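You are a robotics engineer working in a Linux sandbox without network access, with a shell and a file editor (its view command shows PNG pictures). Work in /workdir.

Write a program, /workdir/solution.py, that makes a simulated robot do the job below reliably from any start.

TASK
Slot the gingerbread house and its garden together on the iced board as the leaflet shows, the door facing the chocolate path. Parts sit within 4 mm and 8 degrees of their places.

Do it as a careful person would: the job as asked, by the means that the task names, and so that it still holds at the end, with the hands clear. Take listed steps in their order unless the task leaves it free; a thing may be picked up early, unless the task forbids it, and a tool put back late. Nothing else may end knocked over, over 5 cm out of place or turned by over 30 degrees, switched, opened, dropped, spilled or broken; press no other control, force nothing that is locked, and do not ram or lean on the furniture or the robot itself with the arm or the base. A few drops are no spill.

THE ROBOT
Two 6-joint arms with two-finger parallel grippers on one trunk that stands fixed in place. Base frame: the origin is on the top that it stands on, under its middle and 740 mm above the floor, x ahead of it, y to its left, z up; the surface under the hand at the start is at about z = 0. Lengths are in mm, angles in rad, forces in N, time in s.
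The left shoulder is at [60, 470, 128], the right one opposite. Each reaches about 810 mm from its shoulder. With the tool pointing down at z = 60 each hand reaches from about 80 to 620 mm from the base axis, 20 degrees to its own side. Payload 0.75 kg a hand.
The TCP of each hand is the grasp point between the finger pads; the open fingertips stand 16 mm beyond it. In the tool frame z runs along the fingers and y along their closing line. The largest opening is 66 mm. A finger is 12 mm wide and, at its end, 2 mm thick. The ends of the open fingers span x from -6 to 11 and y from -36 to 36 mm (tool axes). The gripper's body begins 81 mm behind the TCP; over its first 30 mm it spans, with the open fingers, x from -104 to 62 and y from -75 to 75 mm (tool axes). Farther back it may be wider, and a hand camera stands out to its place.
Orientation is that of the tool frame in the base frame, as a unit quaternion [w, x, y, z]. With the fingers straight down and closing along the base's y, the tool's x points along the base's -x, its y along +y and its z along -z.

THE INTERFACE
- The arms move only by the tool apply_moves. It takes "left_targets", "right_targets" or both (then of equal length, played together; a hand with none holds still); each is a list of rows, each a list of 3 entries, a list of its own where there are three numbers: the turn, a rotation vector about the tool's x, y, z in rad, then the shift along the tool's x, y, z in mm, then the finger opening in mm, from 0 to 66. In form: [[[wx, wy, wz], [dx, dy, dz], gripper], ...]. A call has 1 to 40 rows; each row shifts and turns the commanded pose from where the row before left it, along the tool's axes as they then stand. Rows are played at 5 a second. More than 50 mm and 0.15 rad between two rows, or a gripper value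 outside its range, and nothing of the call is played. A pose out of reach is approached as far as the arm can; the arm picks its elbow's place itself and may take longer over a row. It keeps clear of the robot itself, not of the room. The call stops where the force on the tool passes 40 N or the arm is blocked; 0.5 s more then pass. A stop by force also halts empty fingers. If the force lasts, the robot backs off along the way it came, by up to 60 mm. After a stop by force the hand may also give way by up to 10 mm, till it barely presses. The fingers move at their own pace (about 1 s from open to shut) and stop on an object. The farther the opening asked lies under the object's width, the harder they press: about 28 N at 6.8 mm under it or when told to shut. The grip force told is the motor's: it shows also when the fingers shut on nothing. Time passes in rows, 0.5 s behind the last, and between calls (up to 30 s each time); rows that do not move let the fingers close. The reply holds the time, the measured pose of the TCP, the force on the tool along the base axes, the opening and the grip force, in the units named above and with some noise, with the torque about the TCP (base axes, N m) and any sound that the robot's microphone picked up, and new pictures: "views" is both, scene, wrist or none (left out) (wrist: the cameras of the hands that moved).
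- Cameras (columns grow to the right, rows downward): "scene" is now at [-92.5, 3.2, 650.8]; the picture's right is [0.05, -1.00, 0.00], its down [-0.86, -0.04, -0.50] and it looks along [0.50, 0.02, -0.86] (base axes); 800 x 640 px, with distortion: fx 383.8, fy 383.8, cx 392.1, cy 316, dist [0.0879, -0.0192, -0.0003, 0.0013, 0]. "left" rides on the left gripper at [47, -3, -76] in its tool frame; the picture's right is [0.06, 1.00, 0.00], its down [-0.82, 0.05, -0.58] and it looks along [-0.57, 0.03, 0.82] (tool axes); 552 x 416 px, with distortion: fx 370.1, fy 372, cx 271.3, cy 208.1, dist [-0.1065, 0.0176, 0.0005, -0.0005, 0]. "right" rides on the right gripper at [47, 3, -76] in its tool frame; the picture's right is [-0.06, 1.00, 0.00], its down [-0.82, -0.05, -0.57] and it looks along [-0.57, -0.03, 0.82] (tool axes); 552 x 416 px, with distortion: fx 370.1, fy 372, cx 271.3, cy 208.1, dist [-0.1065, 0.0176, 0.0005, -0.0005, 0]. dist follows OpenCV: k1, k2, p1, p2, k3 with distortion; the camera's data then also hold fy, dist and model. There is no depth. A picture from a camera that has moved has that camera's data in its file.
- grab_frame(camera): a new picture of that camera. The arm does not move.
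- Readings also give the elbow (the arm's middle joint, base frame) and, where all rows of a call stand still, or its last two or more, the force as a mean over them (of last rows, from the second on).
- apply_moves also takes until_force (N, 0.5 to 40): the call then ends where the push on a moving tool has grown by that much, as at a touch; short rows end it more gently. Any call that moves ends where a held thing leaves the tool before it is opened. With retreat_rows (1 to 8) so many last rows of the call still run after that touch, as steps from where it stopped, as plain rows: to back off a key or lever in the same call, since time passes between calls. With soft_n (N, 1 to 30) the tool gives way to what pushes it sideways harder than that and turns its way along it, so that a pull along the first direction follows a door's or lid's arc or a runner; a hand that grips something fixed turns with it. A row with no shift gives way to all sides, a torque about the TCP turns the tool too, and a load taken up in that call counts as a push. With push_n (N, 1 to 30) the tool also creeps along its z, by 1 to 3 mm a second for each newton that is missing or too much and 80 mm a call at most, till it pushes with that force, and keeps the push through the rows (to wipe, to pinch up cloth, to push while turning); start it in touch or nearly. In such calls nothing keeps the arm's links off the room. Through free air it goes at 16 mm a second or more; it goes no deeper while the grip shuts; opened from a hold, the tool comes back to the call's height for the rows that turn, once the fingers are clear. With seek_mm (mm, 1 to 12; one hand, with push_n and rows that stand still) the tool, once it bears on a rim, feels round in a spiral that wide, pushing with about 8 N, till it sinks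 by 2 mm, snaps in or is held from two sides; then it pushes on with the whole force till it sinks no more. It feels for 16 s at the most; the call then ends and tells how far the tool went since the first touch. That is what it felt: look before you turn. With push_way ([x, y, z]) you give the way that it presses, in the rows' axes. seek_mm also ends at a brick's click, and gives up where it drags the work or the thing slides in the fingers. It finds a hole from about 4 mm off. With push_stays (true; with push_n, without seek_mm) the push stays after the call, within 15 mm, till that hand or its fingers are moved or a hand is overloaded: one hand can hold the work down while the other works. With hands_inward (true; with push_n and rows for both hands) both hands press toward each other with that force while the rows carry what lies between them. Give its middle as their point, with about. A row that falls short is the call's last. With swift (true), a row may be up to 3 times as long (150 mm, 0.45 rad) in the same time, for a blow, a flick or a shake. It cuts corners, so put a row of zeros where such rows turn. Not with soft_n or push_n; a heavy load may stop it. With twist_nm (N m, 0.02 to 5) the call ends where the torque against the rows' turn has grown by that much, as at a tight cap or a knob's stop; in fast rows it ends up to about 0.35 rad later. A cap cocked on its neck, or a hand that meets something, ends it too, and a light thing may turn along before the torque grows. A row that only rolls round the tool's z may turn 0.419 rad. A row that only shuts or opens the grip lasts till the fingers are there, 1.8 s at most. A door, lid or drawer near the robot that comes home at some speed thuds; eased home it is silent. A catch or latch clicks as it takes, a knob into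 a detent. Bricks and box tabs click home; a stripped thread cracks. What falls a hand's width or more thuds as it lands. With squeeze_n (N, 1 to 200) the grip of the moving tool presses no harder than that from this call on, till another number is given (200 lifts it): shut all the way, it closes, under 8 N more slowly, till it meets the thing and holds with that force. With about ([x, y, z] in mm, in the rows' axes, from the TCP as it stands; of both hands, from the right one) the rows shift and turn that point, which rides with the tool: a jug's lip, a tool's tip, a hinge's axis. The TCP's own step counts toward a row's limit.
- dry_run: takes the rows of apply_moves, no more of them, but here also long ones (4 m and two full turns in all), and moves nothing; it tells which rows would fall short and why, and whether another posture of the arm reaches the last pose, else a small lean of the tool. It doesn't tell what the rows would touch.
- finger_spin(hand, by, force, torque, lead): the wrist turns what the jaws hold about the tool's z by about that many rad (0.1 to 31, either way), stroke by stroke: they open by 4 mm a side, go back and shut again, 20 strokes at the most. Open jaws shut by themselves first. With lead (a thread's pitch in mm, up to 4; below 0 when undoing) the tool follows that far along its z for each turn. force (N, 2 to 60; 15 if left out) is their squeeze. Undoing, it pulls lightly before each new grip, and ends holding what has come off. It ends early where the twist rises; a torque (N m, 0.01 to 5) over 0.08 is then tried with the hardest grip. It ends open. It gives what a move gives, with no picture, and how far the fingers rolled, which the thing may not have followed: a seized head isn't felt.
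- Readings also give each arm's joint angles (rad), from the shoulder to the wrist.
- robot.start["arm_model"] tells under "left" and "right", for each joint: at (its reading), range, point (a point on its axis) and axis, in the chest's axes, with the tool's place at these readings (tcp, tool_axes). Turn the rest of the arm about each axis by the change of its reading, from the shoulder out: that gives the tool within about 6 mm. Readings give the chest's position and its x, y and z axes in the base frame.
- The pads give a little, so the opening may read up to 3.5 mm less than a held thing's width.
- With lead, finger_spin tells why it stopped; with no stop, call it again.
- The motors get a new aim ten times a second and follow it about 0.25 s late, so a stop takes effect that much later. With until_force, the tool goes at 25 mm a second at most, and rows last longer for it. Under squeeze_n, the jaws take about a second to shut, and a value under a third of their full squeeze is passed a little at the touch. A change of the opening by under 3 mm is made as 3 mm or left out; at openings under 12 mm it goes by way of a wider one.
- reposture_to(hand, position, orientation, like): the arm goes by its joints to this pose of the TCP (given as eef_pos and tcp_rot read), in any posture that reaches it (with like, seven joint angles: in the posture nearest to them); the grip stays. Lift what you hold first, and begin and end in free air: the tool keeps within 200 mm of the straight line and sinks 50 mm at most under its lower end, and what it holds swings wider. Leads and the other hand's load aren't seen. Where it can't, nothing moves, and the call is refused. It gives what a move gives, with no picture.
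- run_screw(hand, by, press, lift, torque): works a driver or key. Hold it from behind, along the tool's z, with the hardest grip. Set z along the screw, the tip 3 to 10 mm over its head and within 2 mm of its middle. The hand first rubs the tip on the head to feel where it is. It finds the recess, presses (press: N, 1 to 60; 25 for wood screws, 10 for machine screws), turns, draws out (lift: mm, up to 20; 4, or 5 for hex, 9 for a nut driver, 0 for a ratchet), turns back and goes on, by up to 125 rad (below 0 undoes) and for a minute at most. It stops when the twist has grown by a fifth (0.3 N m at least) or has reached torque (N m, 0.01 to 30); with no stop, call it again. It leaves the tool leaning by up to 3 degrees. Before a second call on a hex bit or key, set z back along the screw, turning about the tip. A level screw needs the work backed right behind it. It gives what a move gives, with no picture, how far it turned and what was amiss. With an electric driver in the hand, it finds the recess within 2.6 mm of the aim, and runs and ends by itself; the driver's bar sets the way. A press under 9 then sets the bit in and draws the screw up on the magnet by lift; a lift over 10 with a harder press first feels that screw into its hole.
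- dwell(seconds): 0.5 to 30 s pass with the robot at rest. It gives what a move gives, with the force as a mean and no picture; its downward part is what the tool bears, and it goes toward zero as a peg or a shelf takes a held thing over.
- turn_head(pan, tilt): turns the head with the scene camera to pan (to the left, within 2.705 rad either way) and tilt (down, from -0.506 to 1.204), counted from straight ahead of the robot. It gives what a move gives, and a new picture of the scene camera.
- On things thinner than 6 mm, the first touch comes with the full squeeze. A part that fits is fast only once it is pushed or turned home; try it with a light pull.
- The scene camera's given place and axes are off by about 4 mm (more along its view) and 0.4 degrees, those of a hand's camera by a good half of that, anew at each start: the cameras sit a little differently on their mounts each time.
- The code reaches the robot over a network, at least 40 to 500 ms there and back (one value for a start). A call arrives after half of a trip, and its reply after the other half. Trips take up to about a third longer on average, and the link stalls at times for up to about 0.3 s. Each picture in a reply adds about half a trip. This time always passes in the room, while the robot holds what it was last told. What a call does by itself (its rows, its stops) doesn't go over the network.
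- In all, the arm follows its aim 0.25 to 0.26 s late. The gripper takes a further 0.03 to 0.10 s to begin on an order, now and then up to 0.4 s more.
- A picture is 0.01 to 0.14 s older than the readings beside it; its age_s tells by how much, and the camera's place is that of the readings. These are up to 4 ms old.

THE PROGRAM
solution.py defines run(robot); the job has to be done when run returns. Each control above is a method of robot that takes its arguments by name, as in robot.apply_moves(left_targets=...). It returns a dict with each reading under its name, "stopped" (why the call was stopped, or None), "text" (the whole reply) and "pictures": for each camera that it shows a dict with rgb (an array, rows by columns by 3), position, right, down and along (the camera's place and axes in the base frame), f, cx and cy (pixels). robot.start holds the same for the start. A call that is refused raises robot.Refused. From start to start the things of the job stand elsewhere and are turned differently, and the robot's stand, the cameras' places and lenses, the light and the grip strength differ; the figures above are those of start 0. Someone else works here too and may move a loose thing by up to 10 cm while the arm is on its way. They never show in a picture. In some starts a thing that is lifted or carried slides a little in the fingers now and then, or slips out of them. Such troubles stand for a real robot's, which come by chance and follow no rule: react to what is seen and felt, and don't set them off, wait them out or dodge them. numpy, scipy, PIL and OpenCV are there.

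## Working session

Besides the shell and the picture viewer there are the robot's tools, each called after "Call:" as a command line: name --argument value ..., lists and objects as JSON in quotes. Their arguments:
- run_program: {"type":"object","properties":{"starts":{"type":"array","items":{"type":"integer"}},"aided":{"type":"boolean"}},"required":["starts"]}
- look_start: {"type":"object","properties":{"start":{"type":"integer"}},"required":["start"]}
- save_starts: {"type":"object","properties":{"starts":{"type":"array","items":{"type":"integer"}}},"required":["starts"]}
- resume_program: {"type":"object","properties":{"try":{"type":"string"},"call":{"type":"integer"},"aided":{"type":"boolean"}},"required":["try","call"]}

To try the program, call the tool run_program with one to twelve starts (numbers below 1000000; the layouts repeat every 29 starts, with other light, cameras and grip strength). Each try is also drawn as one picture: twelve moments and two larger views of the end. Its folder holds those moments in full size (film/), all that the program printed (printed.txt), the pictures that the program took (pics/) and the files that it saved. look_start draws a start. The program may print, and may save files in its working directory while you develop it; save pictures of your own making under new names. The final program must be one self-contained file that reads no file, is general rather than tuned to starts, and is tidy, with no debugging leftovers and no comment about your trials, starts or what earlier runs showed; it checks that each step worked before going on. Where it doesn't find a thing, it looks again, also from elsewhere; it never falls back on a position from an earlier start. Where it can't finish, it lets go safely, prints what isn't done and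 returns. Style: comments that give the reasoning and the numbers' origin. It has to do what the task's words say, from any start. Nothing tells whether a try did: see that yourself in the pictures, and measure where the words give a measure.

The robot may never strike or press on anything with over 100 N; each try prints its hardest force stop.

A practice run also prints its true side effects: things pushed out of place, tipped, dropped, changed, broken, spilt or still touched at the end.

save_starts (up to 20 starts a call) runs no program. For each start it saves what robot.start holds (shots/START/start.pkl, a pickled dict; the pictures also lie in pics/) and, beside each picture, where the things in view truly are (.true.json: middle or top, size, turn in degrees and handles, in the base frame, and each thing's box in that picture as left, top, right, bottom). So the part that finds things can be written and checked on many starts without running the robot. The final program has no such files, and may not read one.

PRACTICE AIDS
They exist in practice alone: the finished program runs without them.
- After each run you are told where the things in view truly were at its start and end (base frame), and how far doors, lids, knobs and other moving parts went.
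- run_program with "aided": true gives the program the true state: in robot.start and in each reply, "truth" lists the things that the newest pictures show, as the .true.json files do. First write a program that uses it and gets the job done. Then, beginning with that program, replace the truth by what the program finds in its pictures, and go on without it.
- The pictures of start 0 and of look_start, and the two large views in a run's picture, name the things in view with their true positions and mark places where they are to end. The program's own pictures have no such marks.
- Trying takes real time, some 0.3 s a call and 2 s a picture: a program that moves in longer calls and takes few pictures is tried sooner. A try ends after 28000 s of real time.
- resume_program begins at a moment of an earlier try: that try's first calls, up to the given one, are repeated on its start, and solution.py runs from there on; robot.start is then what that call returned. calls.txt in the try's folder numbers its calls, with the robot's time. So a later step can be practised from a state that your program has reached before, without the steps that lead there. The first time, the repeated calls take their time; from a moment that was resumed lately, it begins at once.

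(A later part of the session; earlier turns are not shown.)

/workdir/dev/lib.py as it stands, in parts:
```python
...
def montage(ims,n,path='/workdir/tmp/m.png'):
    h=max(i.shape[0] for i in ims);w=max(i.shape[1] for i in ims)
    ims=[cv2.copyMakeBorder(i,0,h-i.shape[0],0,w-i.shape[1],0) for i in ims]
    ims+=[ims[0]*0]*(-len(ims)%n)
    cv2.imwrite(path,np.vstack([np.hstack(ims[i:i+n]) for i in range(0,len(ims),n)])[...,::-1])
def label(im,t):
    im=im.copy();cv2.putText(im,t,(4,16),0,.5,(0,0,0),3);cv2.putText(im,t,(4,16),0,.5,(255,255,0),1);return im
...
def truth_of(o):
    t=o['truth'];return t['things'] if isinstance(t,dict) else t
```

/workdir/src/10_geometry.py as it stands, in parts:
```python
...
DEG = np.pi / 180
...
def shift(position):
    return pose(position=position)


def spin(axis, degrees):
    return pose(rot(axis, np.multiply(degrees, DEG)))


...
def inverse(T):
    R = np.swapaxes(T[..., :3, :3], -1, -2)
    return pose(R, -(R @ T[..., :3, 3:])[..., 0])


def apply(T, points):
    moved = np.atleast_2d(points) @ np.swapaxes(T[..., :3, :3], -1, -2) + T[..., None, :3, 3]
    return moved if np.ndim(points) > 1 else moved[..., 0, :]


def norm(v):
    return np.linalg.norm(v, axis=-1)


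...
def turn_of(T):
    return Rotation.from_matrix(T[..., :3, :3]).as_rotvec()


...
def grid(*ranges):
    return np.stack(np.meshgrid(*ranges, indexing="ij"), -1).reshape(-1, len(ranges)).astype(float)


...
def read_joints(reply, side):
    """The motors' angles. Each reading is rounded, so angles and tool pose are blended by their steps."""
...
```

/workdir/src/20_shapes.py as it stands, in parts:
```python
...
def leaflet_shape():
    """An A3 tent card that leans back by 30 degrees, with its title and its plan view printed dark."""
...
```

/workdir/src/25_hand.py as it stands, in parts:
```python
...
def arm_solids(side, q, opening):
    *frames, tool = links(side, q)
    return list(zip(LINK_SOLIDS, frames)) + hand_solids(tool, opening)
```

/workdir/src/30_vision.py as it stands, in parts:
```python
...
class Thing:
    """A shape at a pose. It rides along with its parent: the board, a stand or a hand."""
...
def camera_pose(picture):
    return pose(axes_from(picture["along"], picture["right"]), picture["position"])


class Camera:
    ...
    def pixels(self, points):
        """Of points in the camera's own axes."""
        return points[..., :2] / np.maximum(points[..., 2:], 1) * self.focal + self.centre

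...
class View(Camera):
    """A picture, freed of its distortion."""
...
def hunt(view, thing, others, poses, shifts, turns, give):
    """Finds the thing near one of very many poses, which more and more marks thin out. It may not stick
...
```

```bash
cd /workdir; for r in 014 015 016; do echo == $r; sed -n '/^class A/,$p' runs/${r}_start21/solution.py; grep -v '^$' runs/${r}_start21/printed.txt | head -50 | cut -c1-210; done
```

```text
== 014
class A:
    def __init__(s,robot,side):
        s.r=robot;s.side=side;s.cmd=read_tool(robot.start,side);s.q=read_joints(robot.start,side)
        s.edge=np.array([[-1],[1]])*np.array([3,15,7,3,4,3])*1e-3
    def play(s,qs):
        rows=[]
        for q in qs:
            T=forward(s.side,q);d=inverse(s.cmd)@T;rows.append([turn_of(d).tolist(),d[:3,3].tolist(),66]);s.cmd=T
        for k in range(0,len(rows),40): o=s.r.apply_moves(**{s.side+'_targets':rows[k:k+40]})
        s.q=read_joints(o,s.side);s.u=qs[-1];s.o=o
    def sync(s,q):
        T=forward(s.side,q);x,y,z,w=Rotation.from_matrix(T[:3,:3]).as_quat()
        o=s.r.reposture_to(hand=s.side,position=T[:3,3].tolist(),orientation=[w,x,y,z],like=np.insert(q*JOINT_SIGN[s.side],2,0).tolist())
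        s.cmd=T;s.q=read_joints(o,s.side);print('sync',o['t'],(q-s.q)*1000,[l for l in o['text'].split('\n') if not l.startswith(('left_','right_','chest','head','t:'))])
    def go(s,T):
        q0=solve_joints(s.side,s.cmd);q1=solve_joints(s.side,T)
        n=int(max(np.abs(q1-q0).sum()/0.1,4))
        f=np.linspace(0,1,n+1)[1:];f=f-np.sin(2*np.pi*f)/(2*np.pi)*0.4
        s.play([q0+(q1-q0)*k for k in f])
    def nudge(s,T,far=False):
        qd=solve_joints(s.side,T);d=qd-s.q;q0=s.q
        lever=np.linalg.norm(jacobian(s.side,s.q)[:3],axis=0)+80
        sg=np.sign(d)*(np.abs(d)*lever>0.3)
        lag=np.where(sg>0,s.edge[1],np.where(sg<0,s.edge[0],s.edge.mean(0)))
        n=int(np.ceil(np.linalg.norm(T[:3,3]-forward(s.side,s.q)[:3,3])/4))
        s.play([q0+lag+d*k/n for k in range(1,n+1)]+[qd+lag])
        seen=s.u-s.q
        for j in np.nonzero(sg)[0]:
            k=int(sg[j]>0)
            if far: s.edge[:,j]+=seen[j]-s.edge[k,j]
            else: s.edge[k,j]=seen[j]
        E=forward(s.side,s.q);print(s.side[0],'sg',sg.astype(int),'lag',seen*1000,'err',E[:3,3]-T[:3,3],turn_of(E[:3,:3]@T[:3,:3].T)*1000,'foot',(apply(E,80*Z)-apply(T,80*Z))[:2])
def run(robot):
    for side,sg in (('left',1),('right',-1)):
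        a=A(robot,side);a.sync(a.q)
        for p,d,c in (((330,sg*330,200),-Z,sg*Y),((330,sg*20,200),-Z-0.4*sg*Y,sg*Y)):
            T=pose(tool_axes(d,c),p);a.go(shift([0,0,15])@T);print('at',(a.u-a.q)*1000)
            a.nudge(T,True)
            for k in range(3): a.nudge(T)
            for dp in ((1,0,0),(0,1.5,0),(0,0,-5),(0,0,-5),(0,0,-5),(0,0,-10),(0,0,10),(0,0,10),(-1,-1,-5),(0,0,0)):
                T=shift(dp)@T;print(dp,end=' ');a.nudge(T)
        a.go(pose(tool_axes(-Z,-X),(300,sg*380,260)))
    print('\n'*3000)
sync 0.8 [ 0.5 -5.3 -0.  -1.7  0.1  0. ] []
at [  2.8 -32.    4.8   0.8  -8.1   2.3]
l sg [ 1 -1  1  0 -1  0] lag [  3.2 -30.9   4.   -0.3  -8.3  -0. ] err [-0.4  0.2 -5.7] [10.9 20.5 -0.3] foot [-2.1  1.1]
l sg [ 0 -1 -1  0 -1  0] lag [ -0.6 -30.5 -11.2   0.4  -5.1  -1.1] err [ 0.4  0.  -0.2] [-1.5 -2.  -0.2] foot [ 0.6 -0.1]
l sg [-1  0 -1  0  1  0] lag [ -1.5 -14.1  -8.5  -0.9   0.5   0.7] err [ 0.5 -0.5  1.3] [-1.5 -4.9 -0.7] foot [ 0.9 -0.6]
l sg [1 1 1 0 0 0] lag [ 4.2  0.6 -4.1 -2.9  0.7  0.6] err [-1.1  0.9 -2. ] [ 4.3  1.9 -0.7] foot [-1.3  1.3]
(1, 0, 0) l sg [ 1  1 -1 -1  1  0] lag [  6.2   1.2 -14.9  -5.7   2.8   3.5] err [-1.   0.4 -1.7] [4.  1.8 1.1] foot [-1.1  0.7]
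(0, 1.5, 0) l sg [ 1 -1 -1 -1  1  1] lag [  2.9 -25.7 -16.   -1.8   5.8   0.5] err [0.1 0.2 1.1] [-6.5 -4.1  1.3] foot [ 0.4 -0.3]
(0, 0, -5) l sg [-1  1  1  1 -1  0] lag [-2.1 -2.7  0.7 -0.3 -4.2  1.3] err [1.8 0.  0.3] [ 2.1 -3.1  2.7] foot [2.  0.2]
(0, 0, -5) l sg [ 0 -1  1 -1 -1  0] lag [ -0.7 -27.2   4.5  -2.9  -8.3   0.8] err [0.4 0.4 0.7] [1.8 1.1 3. ] foot [0.3 0.5]
(0, 0, -5) l sg [-1  1  1 -1 -1  0] lag [-1.6 -1.7 -1.3 -4.5 -0.1  1. ] err [ 0.2  0.1 -1.4] [-0.1 -3.6  1.5] foot [0.5 0.1]
(0, 0, -10) l sg [ 0  1  1 -1 -1  0] lag [ 2.   0.7 -1.2 -6.5 -3.7  1.6] err [-0.7  0.3  0.8] [ 2.1 -0.1  1.1] foot [-0.7  0.5]
(0, 0, 10) l sg [ 1 -1 -1 -1  1  0] lag [  3.1 -28.9  -5.8  -2.6  -2.2   1.2] err [ 0.5 -1.2  2.5] [-3.6  1.3  2.8] foot [ 0.4 -1.5]
(0, 0, 10) l sg [ 0 -1 -1  1  1  0] lag [  0.5 -28.8 -11.7  -0.    6.2   1.2] err [ 0.3 -0.1 -1.7] [-1.4 -2.3  2.8] foot [ 0.4 -0.2]
(-1, -1, -5) l sg [-1  1  1  0 -1  0] lag [-3.6 -2.3  5.2 -1.8 -6.9 -0.7] err [1.3 0.1 1. ] [ 0.4 -0.4  2.4] foot [1.3 0.2]
(0, 0, 0) l sg [-1 -1  1  0 -1  0] lag [ -2.8 -29.1  -0.9  -0.6  -2.1  -0.5] err [-0.6 -0.1 -1.9] [0.1 1.8 0.1] foot [-0.8 -0.1]
at [ -1.5  -2.5 -16.8 -10.1  -2.4   0.3]
l sg [-1 -1  1 -1 -1  1] lag [ -2.8 -33.5   2.1  -7.9  -8.6   3.1] err [ 0.5  0.8 -1.8] [9.3 1.1 0.8] foot [0.4 1.5]
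l sg [ 0 -1  1 -1 -1  0] lag [  0.5 -37.2   1.1  -3.1  -6.7   3.8] err [-0.6 -0.9 -2. ] [-0.4  6.5  2.5] foot [-1. -1.]
l sg [ 0 -1 -1  1  1  0] lag [  0.4 -40.5  -9.6  -1.4   1.7   4. ] err [-0.4 -0.8 -1.8] [-0.4  5.6  2.8] foot [-0.7 -0.8]
l sg [ 0 -1 -1  1  1  0] lag [  0.3 -43.3 -10.7   1.3   2.2   4.1] err [-0.4 -0.4 -1.7] [1.1 5.2 2.6] foot [-0.7 -0.3]
(1, 0, 0) l sg [ 1 -1 -1  1  1  1] lag [  5.1 -43.6 -11.8  -6.2   1.8   7.9] err [ 0.1  0.5 -0.9] [ 5.9 -3.3  2.5] foot [0.4 0.9]
(0, 1.5, 0) l sg [ 1 -1  1 -1 -1  1] lag [  6.5 -44.9   1.8 -10.   -5.4  11.4] err [ 0.7  0.  -0.6] [ 3.4 -4.7  2.1] foot [1.1 0.3]
(0, 0, -5) l sg [ 1 -1  1 -1 -1  1] lag [  5.  -41.6  -0.8  -9.5  -1.9   9.3] err [0.6 0.4 1. ] [-3.6 -2.8  0.4] foot [0.8 0.2]
(0, 0, -5) l sg [-1  1  1  0 -1  0] lag [-2.  -5.2  2.7 -5.4 -6.4  0.5] err [-0.9 -0.3  1.9] [-2.   0.1 -5.4] foot [-1.1 -0.5]
(0, 0, -5) l sg [ 1  1  1  0 -1  0] lag [ 2.7 -7.4  6.9 -5.7 -9.7  1.9] err [0.9 0.1 0.3] [-0.3  1.6 -0.7] foot [0.7 0.1]
(0, 0, -10) l sg [-1  0  1  0 -1  1] lag [ -4.  -23.9   4.1  -2.1 -10.6   1.7] err [-0.4  0.6 -0.5] [-0.9  3.6 -4.8] foot [-0.8  0.5]
(0, 0, 10) l sg [-1 -1 -1  1  1 -1] lag [ -2.2 -42.4 -10.7  -2.5   1.2  -1.9] err [-1.3 -1.   0.1] [-1.9  2.7 -3.1] foot [-1.6 -1.2]
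(0, 0, 10) l sg [ 1 -1 -1  1  1 -1] lag [  4.1 -44.  -15.8  -2.    5.3  -2.7] err [-0.7 -0.3 -2.4] [ 2.   1.7 -1.2] foot [-0.9 -0.2]
(-1, -1, -5) l sg [-1  0  1  0 -1  0] lag [ -3.  -25.8  -5.9  -4.6   2.   -0.7] err [ 0.6 -0.1 -2.9] [-2.3 -0.4  3.6] foot [ 0.7 -0.3]
(0, 0, 0) l sg [-1  0 -1  1  1  0] lag [ -2.5 -25.1 -16.7  -1.8   4.9   0.9] err [-0.4  0.1 -0. ] [0.4 1.1 0.8] foot [-0.5  0.1]
sync 59.5 [ 1.5  1.8 -2.3 -1.2  1.6 -0.5] []
at [ -1.3 -26.6  -4.1  -0.8   2.3   0.7]
r sg [-1 -1  1  0 -1  0] lag [  0.  -32.2   3.3  -0.2  -7.8   5.8] err [-0.  -1.  -6.3] [-11.1  22.1   2.7] foot [-1.8 -1.9]
r sg [ 1 -1 -1  0 -1  1] lag [  5.9 -30.7 -12.7  -2.5  -5.9   4.6] err [-0.4  0.4 -0.1] [ 2.9 -0.2  1.4] foot [-0.4  0.6]
r sg [ 0  1 -1 -1  1  0] lag [ -1.2  -0.2 -14.7  -0.3   3.6  -1.7] err [-0.3  0.7 -0. ] [-0.9 -4.2  2. ] foot [0.1 0.6]
r sg [-1  1 -1  1  1  0] lag [ -3.1   1.5 -16.9   2.6   6.6   0.8] err [-0.5  0.9 -0.1] [ 1.5 -2.   3.1] foot [-0.3  1. ]
(1, 0, 0) r sg [-1  1 -1  0  1  0] lag [ -3.3   2.5 -18.2   1.3   9.1  -1.5] err [ 0.1  0.1 -0.1] [ 0.8 -2.  -2.1] foot [0.2 0.1]
(0, 1.5, 0) r sg [ 1  1 -1  0  1  0] lag [  6.9  -0.1 -11.6  -2.9  -0.    5.1] err [-0.3  0.4  1.2] [1.2 6.4 2.9] foot [-0.8  0.5]
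(0, 0, -5) r sg [ 1  0  1 -1 -1  1] lag [  0.1 -16.2   2.3  -2.7  -3.9   1.3] err [-1.   2.4 -0.5] [2.2 0.9 3.2] foot [-1.1  2.5]
(0, 0, -5) r sg [-1  1  1 -1 -1  0] lag [ 0.   2.  -0.4 -3.2 -1.1  2.9] err [ 0.2 -0.9 -0.1] [ 1.5 -1.7  0.4] foot [ 0.3 -0.8]
(0, 0, -5) r sg [ 1  1  1  0 -1  1] lag [ 3.2  3.1 -1.8 -1.   0.1  4.9] err [ 0.2 -0.8 -0.1] [ 1.  -0.5  0.4] foot [ 0.3 -0.7]
(0, 0, -10) r sg [ 1  1  1  0 -1  0] lag [ 2.6  3.9 -2.9 -1.   1.5  1.1] err [-0.2  0.3 -0.1] [ 1.1 -0.7  0.7] foot [-0.1  0.4]
(0, 0, 10) r sg [ 0 -1 -1  0  1  0] lag [  0.4 -25.3 -17.8  -0.2   7.1   2.7] err [-0.5  0.  -0.2] [ 2.8 -5.7  2.6] foot [-0.   0.2]
(0, 0, 10) r sg [-1  0 -1  0  1  0] lag [ -0.3 -10.5 -19.5   0.    9.2   3.1] err [-0.   0.  -0.4] [ 0.  -0.7  2.4] foot [0. 0.]
(-1, -1, -5) r sg [-1 -1  1  0 -1  0] lag [ -1.5 -26.9   4.5  -0.6  -6.2   2. ] err [0.1 0.5 1.7] [-0.7  2.   2.2] foot [-0.1  0.5]
(0, 0, 0) r sg [-1 -1  1  0 -1  0] lag [ -1.1 -27.7   2.3  -0.4  -7.    3.7] err [-0.5 -0.4 -0.9] [-1.6  3.3  2.4] foot [-0.8 -0.5]
at [  2.1  -3.3 -15.    5.7  -5.3   2.9]
r sg [ 1 -1  1  1 -1 -1] lag [  1.3 -32.8   2.5   1.5  -9.6   1.9] err [-0.8  0.4 -2.7] [-5.3  3.4  6.4] foot [-1.2  0. ]
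r sg [-1 -1  0  0 -1  1] lag [ -2.1 -37.6  -9.7  -1.1  -2.4   3.4] err [ 1.1  1.  -2.6] [ 0.5  1.7 -7.9] foot [1.2 1.1]
== 015
class A:
    def __init__(s,robot,side):
        s.r=robot;s.side=side;s.cmd=read_tool(robot.start,side);s.q=read_joints(robot.start,side)
        s.edge=np.array([[-1],[1]])*np.array([3,15,7,3,4,3])*1e-3
    def play(s,qs):
        rows=[]
        for q in qs:
            T=forward(s.side,q);d=inverse(s.cmd)@T;rows.append([turn_of(d).tolist(),d[:3,3].tolist(),66]);s.cmd=T
        for k in range(0,len(rows),40): o=s.r.apply_moves(**{s.side+'_targets':rows[k:k+40]})
        s.q=read_joints(o,s.side);s.u=qs[-1];s.o=o
    def sync(s,q):
        T=forward(s.side,q);x,y,z,w=Rotation.from_matrix(T[:3,:3]).as_quat()
        o=s.r.reposture_to(hand=s.side,position=T[:3,3].tolist(),orientation=[w,x,y,z],like=np.insert(q*JOINT_SIGN[s.side],2,0).tolist())
        s.cmd=T;s.q=read_joints(o,s.side);print('sync',o['t'],(q-s.q)*1000,[l for l in o['text'].split('\n') if not l.startswith(('left_','right_','chest','head','t:'))])
    def go(s,T):
        q0=solve_joints(s.side,s.cmd);q1=solve_joints(s.side,T)
        n=int(max(np.abs(q1-q0).sum()/0.1,4))
        f=np.linspace(0,1,n+1)[1:];f=f-np.sin(2*np.pi*f)/(2*np.pi)*0.4
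        s.play([q0+(q1-q0)*k for k in f])
    def nudge(s,T,far=False):
        qd=solve_joints(s.side,T);d=qd-s.q;q0=s.q
        lever=np.linalg.norm(jacobian(s.side,s.q)[:3],axis=0)+80
        sg=np.sign(d)*(np.abs(d)*lever>0.3)
        lag=np.where(sg>0,s.edge[1],np.where(sg<0,s.edge[0],s.edge.mean(0)))
        n=int(np.ceil(np.linalg.norm(T[:3,3]-forward(s.side,s.q)[:3,3])/4))
        s.play([q0+lag+d*k/n for k in range(1,n+1)]+[qd+lag])
        seen=s.u-s.q
        for j in np.nonzero(sg)[0]:
            k=int(sg[j]>0)
            if far: s.edge[:,j]+=seen[j]-s.edge[k,j]
            else: s.edge[k,j]=seen[j]
        E=forward(s.side,s.q);print(s.side[0],'sg',sg.astype(int),'lag',seen*1000,'err',E[:3,3]-T[:3,3],turn_of(E[:3,:3]@T[:3,:3].T)*1000,'foot',(apply(E,80*Z)-apply(T,80*Z))[:2])

def run(robot):
    a=A(robot,'left');a.sync(a.q)
    T=pose(tool_axes(-Z,Y),(330,150,200));a.go(T);q0=solve_joints('left',T)
    def tau():
        return jacobian('left',a.q).T@np.r_[np.array(a.o['left_ft_force'])/1000,a.o['left_moment']]
    for j,st in ((0,0.0005),(4,0.001),(5,0.001)):
        e=np.eye(6)[j];a.play([q0-0.03*e]*2);a.play([q0]*3);b=a.q;out=[]
        for k in range(1,21):
            a.play([q0+e*st*k]);out.append((a.q-b)*1000)
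        out=np.array(out);print('joint',j,'step',st);print(out[:,[0,1,2,3,4,5]].T)
    for ax,st in ((0,0.2),):
        e=np.eye(3)[ax];a.play([solve_joints('left',shift(-20*e)@T)]*2);a.play([q0]*3);b=forward('left',a.q);out=[]
        for k in range(1,21):
            a.play([solve_joints('left',shift(e*st*k)@T)]);E=forward('left',a.q);out.append(np.r_[E[:3,3]-b[:3,3],1000*turn_of(E[:3,:3]@b[:3,:3].T)])
        print('axis',ax);print(np.array(out).T)
    print('\n'*3000)
sync 0.8 [ 0.5 -5.3 -0.  -1.7  0.1  0. ] []
joint 0 step 0.0005
[[ 2.1  2.4  2.5  2.4  3.8  4.5  4.7  6.3  8.   9.1  9.3 10.5 10.7 11.7 12.4 13.1 13.3 12.8 13.3 13.4]
 [-0.9 -1.1 -1.5 -2.2 -2.6 -3.4 -4.  -3.7 -3.9 -4.6 -4.9 -5.1 -5.3 -4.8 -5.5 -5.9 -6.  -6.5 -7.2 -7.2]
 [ 0.3  0.2  0.1  0.7  1.3  1.7  2.2  2.2  2.2  1.9  1.6  1.6  1.5  0.8  1.   1.2  1.1  0.4  0.8  0.5]
 [-0.4 -0.3 -0.3  1.1  1.   0.1  0.1  0.3  0.1  0.1  0.2 -0.   0.1 -0.3 -1.3 -0.5 -0.4 -0.6 -1.6 -1.6]
 [ 0.2  0.4  0.7  0.1 -1.  -1.8 -2.1 -2.3 -2.1 -1.7 -1.4 -1.2 -1.1 -0.6 -1.4 -1.5 -1.3 -0.8 -1.5 -1.4]
 [-0.5 -0.3 -0.2 -0.4 -1.3 -0.7 -0.7  0.4 -0.3  0.4  0.5 -0.5 -0.4  0.3  0.7 -0.7 -0.5 -0.9 -0.5 -0.4]]
joint 4 step 0.001
[[-0.  -0.2 -0.  -0.2 -0.  -0.  -0.  -0.   0.3  0.4  0.4  0.7  0.8  0.8  0.8  0.9  0.9  0.9  1.8  1.9]
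 [-0.2 -0.5 -0.8 -0.8 -1.  -0.9 -1.  -1.  -1.  -1.6 -1.6 -2.  -2.3 -2.6 -2.6 -2.4 -2.5 -2.6 -2.8 -2.8]
 [-0.3 -0.3 -0.2 -0.  -0.4 -1.2 -1.3 -1.3 -2.  -1.6 -1.6 -0.9 -0.8 -0.4 -0.6 -1.6 -1.8 -1.9 -1.7 -1.3]
 [ 0.  -0.  -0.  -0.6 -0.6 -0.6 -0.6 -0.6 -0.5 -0.4 -0.4 -0.7 -0.6 -0.6  0.3  0.3  0.3  0.3 -1.1 -1. ]
 [ 0.3  0.5  0.7 11.  11.7 12.5 12.6 12.6 12.8 12.7 12.7 12.2 12.4 12.6 20.  20.7 20.8 21.  21.  20.9]
 [ 0.  -0.1 -0.  -0.1  0.   0.   0.   0.   0.2  0.3  0.3  0.5  0.6  0.6  0.5  0.6  0.6  0.6  1.   1.1]]
joint 5 step 0.001
[[ 0.   0.2  0.5  0.8  1.2  1.2  1.3  1.5  1.5  1.5  0.8  0.8  1.4  1.4  1.4  1.4  1.2  1.3  1.3  1.1]
 [ 0.   0.   0.1  0.2 -0.3 -0.4 -0.7 -0.6 -0.7 -0.8 -0.8 -0.9 -1.3 -1.3 -1.7 -1.6 -2.1 -2.2 -2.3 -2.3]
 [-0.7 -1.  -1.7 -2.2 -1.7 -1.4 -1.4 -1.6 -1.7 -1.9 -1.7 -1.8 -0.9 -0.9 -0.1  0.1  0.8  1.   1.4  1.4]
 [ 0.   0.1  0.1 -0.1 -0.8 -0.8 -0.7 -0.7 -0.7 -0.7  0.5  0.5 -0.6 -0.6 -0.6 -0.6 -0.7 -0.6 -0.6 -0. ]
 [ 0.2  0.2  0.4  0.7 -2.3 -2.5 -2.3 -2.4 -2.2 -2.1 -2.9 -2.8 -5.9 -5.9 -6.3 -6.4 -6.9 -6.8 -7.3 -7.3]
 [ 0.   0.1  0.3  0.5  8.7  8.7  8.8  8.9  8.9  8.9  8.4  8.4 15.  15.  15.  15.  14.9 15.  15.  14.8]]
axis 0
[[ 0.2  0.3  1.1  1.2  1.3  1.6  1.9  2.   2.1  2.2  2.5  3.2  3.3  3.4  3.5  3.6  3.7  4.   4.1  4.2]
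 [-0.  -0.1 -0.1 -0.1 -0.2 -0.3 -0.3 -0.4 -0.4 -0.4 -0.5  0.2  0.2  0.2  0.2  0.2  0.2  0.3  0.2  0.1]
 [ 0.1  0.2 -0.4 -0.4 -0.3 -0.4 -0.3 -0.2 -0.1 -0.1 -0.1 -0.1 -0.1 -0.2 -0.2 -0.2 -0.2 -0.3 -0.2 -0.3]
 [ 0.2 -0.   1.7  1.4  1.1  1.9  1.6  0.1  0.2  0.1 -0.1  0.3  0.3  0.2  0.2  0.1  0.1  1.8  0.4  1.9]
 [ 0.1 -0.1  1.3  1.3  1.   1.4  1.4  0.3  0.3  0.2 -0.2 -0.4 -0.1  0.1  0.3  0.2  0.1  1.6  0.1  0. ]
 [ 0.1  0.1 -1.6  0.4  0.4 -2.  -1.8  0.   0.1  0.2  0.3 -1.6 -1.4  0.5 -0.1 -0.   0.   0.2  0.2  0. ]]
== 016
class A:
    def __init__(s,robot,side):
        s.r=robot;s.side=side;s.cmd=read_tool(robot.start,side);s.q=read_joints(robot.start,side)
        s.edge=np.array([[-1],[1]])*np.array([3,15,7,3,4,3])*1e-3
    def play(s,qs):
        rows=[]
        for q in qs:
            T=forward(s.side,q);d=inverse(s.cmd)@T;rows.append([turn_of(d).tolist(),d[:3,3].tolist(),66]);s.cmd=T
        for k in range(0,len(rows),40): o=s.r.apply_moves(**{s.side+'_targets':rows[k:k+40]})
        s.q=read_joints(o,s.side);s.u=qs[-1];s.o=o
    def sync(s,q):
        T=forward(s.side,q);x,y,z,w=Rotation.from_matrix(T[:3,:3]).as_quat()
        o=s.r.reposture_to(hand=s.side,position=T[:3,3].tolist(),orientation=[w,x,y,z],like=np.insert(q*JOINT_SIGN[s.side],2,0).tolist())
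        s.cmd=T;s.q=read_joints(o,s.side);print('sync',o['t'],(q-s.q)*1000,[l for l in o['text'].split('\n') if not l.startswith(('left_','right_','chest','head','t:'))])
    def go(s,T):
        q0=solve_joints(s.side,s.cmd);q1=solve_joints(s.side,T)
        n=int(max(np.abs(q1-q0).sum()/0.1,4))
        f=np.linspace(0,1,n+1)[1:];f=f-np.sin(2*np.pi*f)/(2*np.pi)*0.4
        s.play([q0+(q1-q0)*k for k in f])
    def nudge(s,T,far=False):
        qd=solve_joints(s.side,T);d=qd-s.q;q0=s.q
        lever=np.linalg.norm(jacobian(s.side,s.q)[:3],axis=0)+80
        sg=np.sign(d)*(np.abs(d)*lever>0.3)
        lag=np.where(sg>0,s.edge[1],np.where(sg<0,s.edge[0],s.edge.mean(0)))
        n=int(np.ceil(np.linalg.norm(T[:3,3]-forward(s.side,s.q)[:3,3])/4))
        s.play([q0+lag+d*k/n for k in range(1,n+1)]+[qd+lag])
        seen=s.u-s.q
        for j in np.nonzero(sg)[0]:
            k=int(sg[j]>0)
            if far: s.edge[:,j]+=seen[j]-s.edge[k,j]
            else: s.edge[k,j]=seen[j]
        E=forward(s.side,s.q);print(s.side[0],'sg',sg.astype(int),'lag',seen*1000,'err',E[:3,3]-T[:3,3],turn_of(E[:3,:3]@T[:3,:3].T)*1000,'foot',(apply(E,80*Z)-apply(T,80*Z))[:2])


import pickle
def run(robot):
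    a=A(robot,'left');a.sync(a.q);LOG=[]
    T=pose(tool_axes(-Z,Y),(330,150,200));a.go(T);q0=solve_joints('left',T)
    def step(q,tag):
        a.play([q]);a.play([q]*2)
        F=np.array(a.o.get('left_mean force',a.o['left_ft_force']))
        LOG.append((tag,q,a.q,jacobian('left',a.q).T@np.r_[F/1000,a.o['left_moment']]))
    for j,st in ((4,0.001),(5,0.001),(3,0.001),(0,0.0005),(2,0.001)):
        e=np.eye(6)[j];a.play([q0-0.06*e]*2);a.play([q0-0.03*e,q0])
        for k in list(range(0,24))+list(range(22,-1,-2)): step(q0+e*st*k,j)
    a.play([solve_joints('left',shift([0,0,20])@T)]*2)
    for k in range(24): step(solve_joints('left',shift([0,0,-2*k])@T),'z')
    pickle.dump(LOG,open('log.pkl','wb'))
    print('\n'*3000)
sync 0.8 [ 0.5 -5.3 -0.  -1.7  0.1  0. ] []
```

```bash
cd /workdir; cat > dev/t6.py <<'E'
from lib import *
ims=[]
for n in range(29):
    s=pickle.load(open(f'shots/{n}/start.pkl','rb'))
    p=s['pictures']['scene'];rs=sum([arm_solids(a,read_joints(s,a),66) for a in('left','right')],[])
    v=View(p,camera_pose(p),rs);th=Thing('leaflet',leaflet_shape())
    spots=grid(np.arange(400,600,8),np.arange(-300,300,8),[0])
    poses=(shift(spots)[:,None]@spin(Z,np.arange(-120,-59,3))).reshape(-1,4,4)
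    sc=hunt(v,th,[],poses,(4,4,1),(.2,.2,2),8)
    print(n,round(sc,2),th.T[:2,3].round(),round(turn_of(th.T)[2]/DEG))
    g=grid(np.arange(190,0,-.8),np.arange(-210,210,.8));P=np.c_[g[:,1],0*g[:,0],g[:,0]]
    uv=v.pixels(apply(inverse(v.T)@th.T@spin(X,-30),P)).reshape(238,-1,2).astype(np.float32)
    ims.append(label(cv2.remap(v.rgb,uv,None,cv2.INTER_CUBIC),str(n)))
montage(ims[:15],3,'tmp/m.png');montage(ims[15:],3,'tmp/m2.png')
E
python3 dev/t6.py
```

```text
0 0.65 [ 517. -199.] -85
1 0.54 [ 527. -233.] -87
2 0.63 [ 516. -236.] -90
3 0.66 [ 526. -259.] -87
4 0.52 [ 518. -231.] -91
5 0.66 [ 514. -301.] -86
6 0.44 [ 533. -308.] -85
7 0.64 [ 505. -293.] -91
8 0.65 [ 513. -254.] -96
9 0.6 [ 535. -297.] -88
10 0.47 [ 492. -294.] -91
11 0.55 [ 518. -285.] -92
12 0.66 [ 523. -273.] -87
13 0.56 [ 526. -235.] -88
14 0.69 [ 524. -247.] -95
15 0.74 [ 497. -262.] -89
16 0.66 [ 470. -244.] -87
17 0.62 [ 510. -232.] -94
18 0.66 [ 519. -269.] -94
19 0.63 [ 514. -289.] -88
20 0.68 [ 461. -283.] -91
21 0.56 [ 526. -224.] -92
22 0.59 [ 467. -311.] -87
23 0.58 [ 505. -288.] -81
24 0.66 [ 502. -281.] -98
25 0.54 [ 488. -241.] -91
26 0.66 [ 497. -293.] -89
27 0.65 [ 525. -224.] -87
28 0.6 [ 509. -226.] -92
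```

View /workdir/tmp/m.png

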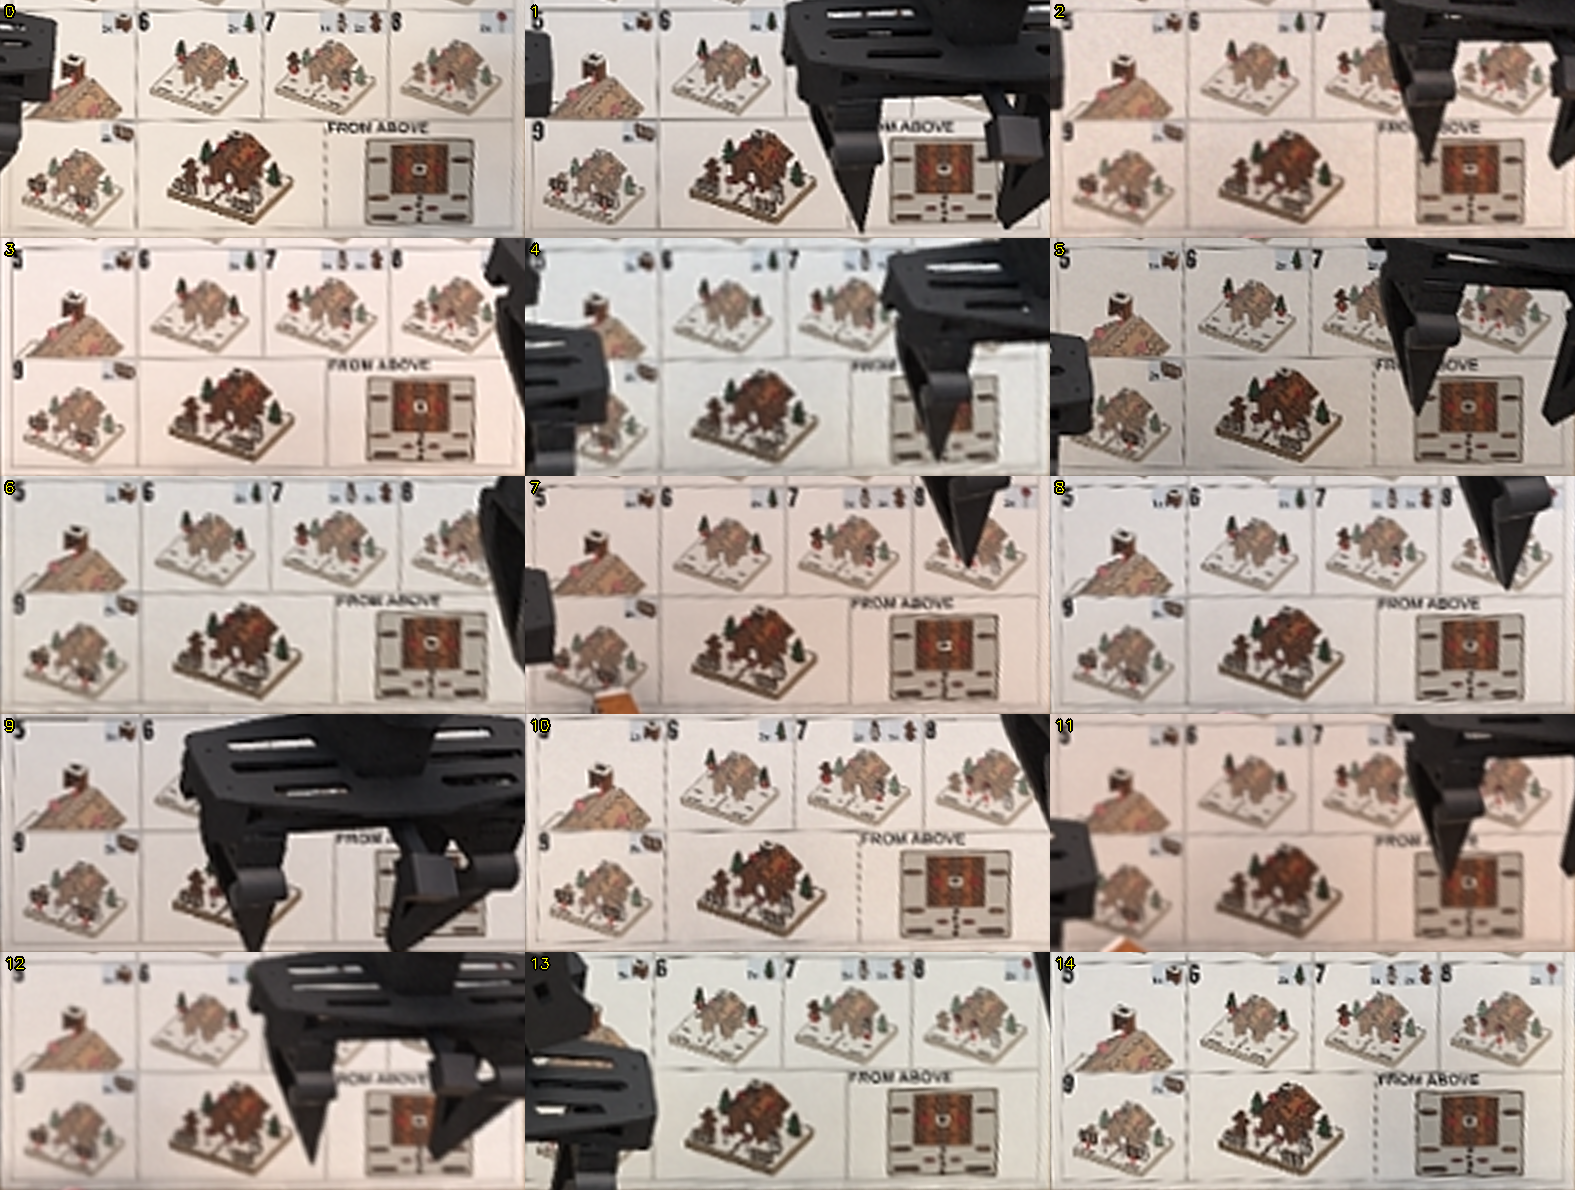

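View /workdir/tmp/m2.png

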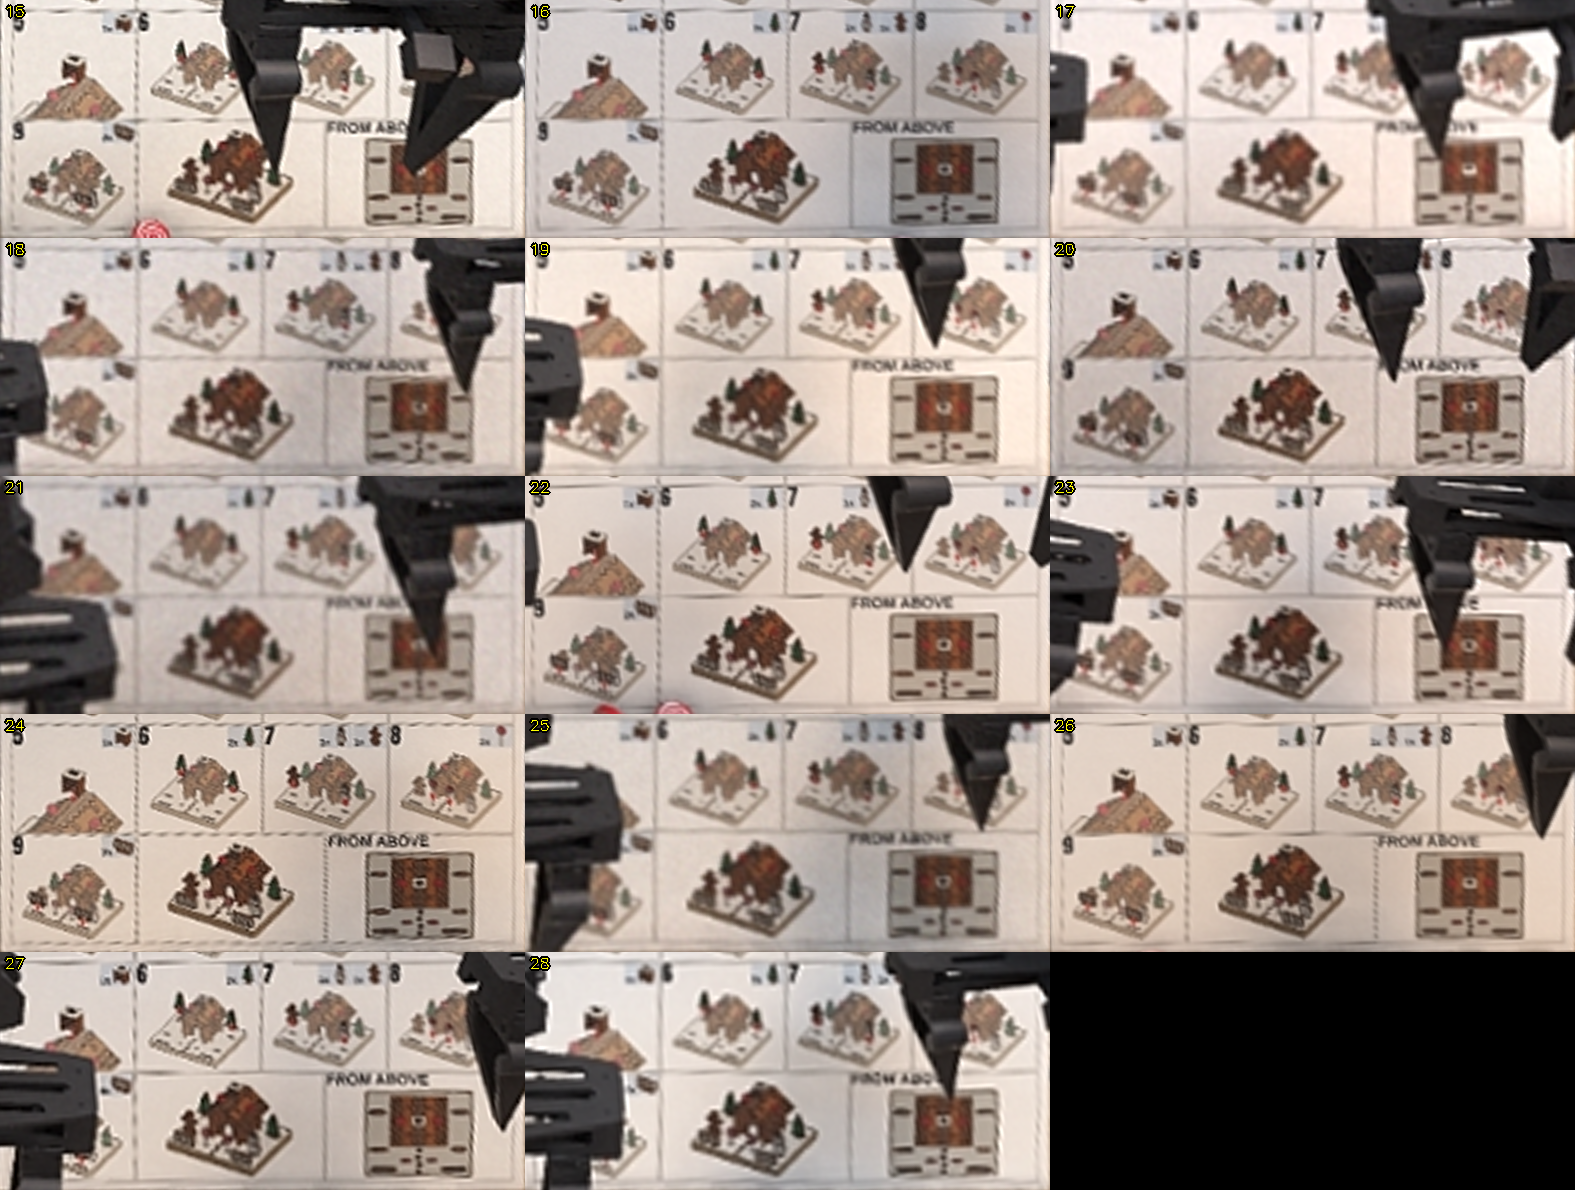

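```bash
cd /workdir; cat > dev/t7.py <<'E'
from lib import *
for f in sorted(glob.glob('runs/0*/log.pkl')):
    K=pickle.load(open(f,'rb'))
    if not isinstance(K[0],dict): continue
    last=None;print(f,len(K))
    for i,l in enumerate(K):
        o=l['o']
        if not o.get('truth'): continue
        tr=truth_of(o)
        if last is None: last=[dict(t) for t in tr];continue
        for t in tr:
            c=[u for u in last if u['name']==t['name']]
            if not c: last.append(dict(t));continue
            u=min(c,key=lambda u:norm(np.subtract(u['centre'],t['centre'])))
            if norm(np.subtract(u['centre'],t['centre']))>4 and f[5:8] in('012','007','005','006','004'):
                print('  ',i,l.get('tag'),o['t'],t['name'],u['centre'],t['centre'],o['stopped']);u.update(t)
E
python3 dev/t7.py | head -60; python3 - <<'E'
import json
for n in (0,29,21,7):
    print(n,[(t['name'][-8:],t['centre'],t['yaw']) for t in json.load(open(f'/workdir/shots/{n}/pics/000_scene.true.json'))['things'] if any(k in t['name'] for k in('door','snow','fence','lolli'))])
E
cat runs/016_start21/calls.txt | head -5
```

```text
runs/004_start21/log.pkl 14
runs/005_start21/log.pkl 57
runs/006_start21/log.pkl 153
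runs/007_start13/log.pkl 181
runs/007_start21/log.pkl 181
runs/009_start21/log.pkl 240
runs/010_start21/log.pkl 180
runs/011_start21/log.pkl 199
runs/012_start15/log.pkl 43
   25 lollipop 91.8 biscuit fence [365.0, -197.0, 33.0] [387.0, -225.0, 26.0] stopped in row 22 (right hand): the force on the tool passed its limit at 45 N (the readings are from after the stop); the commanded pose is now the measured one
runs/012_start21/log.pkl 43
runs/012_start7/log.pkl 43
0 [('or gable', [348.0, 396.0, 67.0], -80.0), ('it fence', [399.0, -218.0, 33.0], -83.0), ('lollipop', [267.0, -155.0, 5.0], 137.0), ('it fence', [349.0, -224.0, 33.0], -83.0), ('lollipop', [390.0, -118.0, 31.0], 138.0), (' snowman', [270.0, 261.0, 54.0], -80.0)]
29 [('or gable', [348.0, 396.0, 67.0], -80.0), ('it fence', [399.0, -218.0, 33.0], -83.0), ('lollipop', [267.0, -155.0, 5.0], 137.0), ('it fence', [349.0, -224.0, 33.0], -83.0), ('lollipop', [390.0, -118.0, 31.0], 138.0), (' snowman', [270.0, 261.0, 54.0], -80.0)]
21 [('or gable', [370.0, 402.0, 67.0], -84.0), ('it fence', [415.0, -197.0, 33.0], -90.0), ('lollipop', [310.0, -169.0, 45.0], -90.0), ('it fence', [365.0, -197.0, 33.0], -90.0), ('lollipop', [310.0, -222.0, 45.0], -90.0), (' snowman', [284.0, 272.0, 54.0], -84.0)]
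7 [('or gable', [363.0, 357.0, 67.0], -98.0), ('it fence', [415.0, -197.0, 33.0], -90.0), ('lollipop', [310.0, -169.0, 45.0], -90.0), ('it fence', [365.0, -197.0, 33.0], -90.0), ('lollipop', [268.0, -135.0, 11.0], -119.0), (' snowman', [248.0, 251.0, 54.0], -98.0)]
1 0.8 s reposture_to
2 8.3 s apply_moves
3 9.3 s apply_moves
4 10.3 s apply_moves
5 11.2 s apply_moves
```

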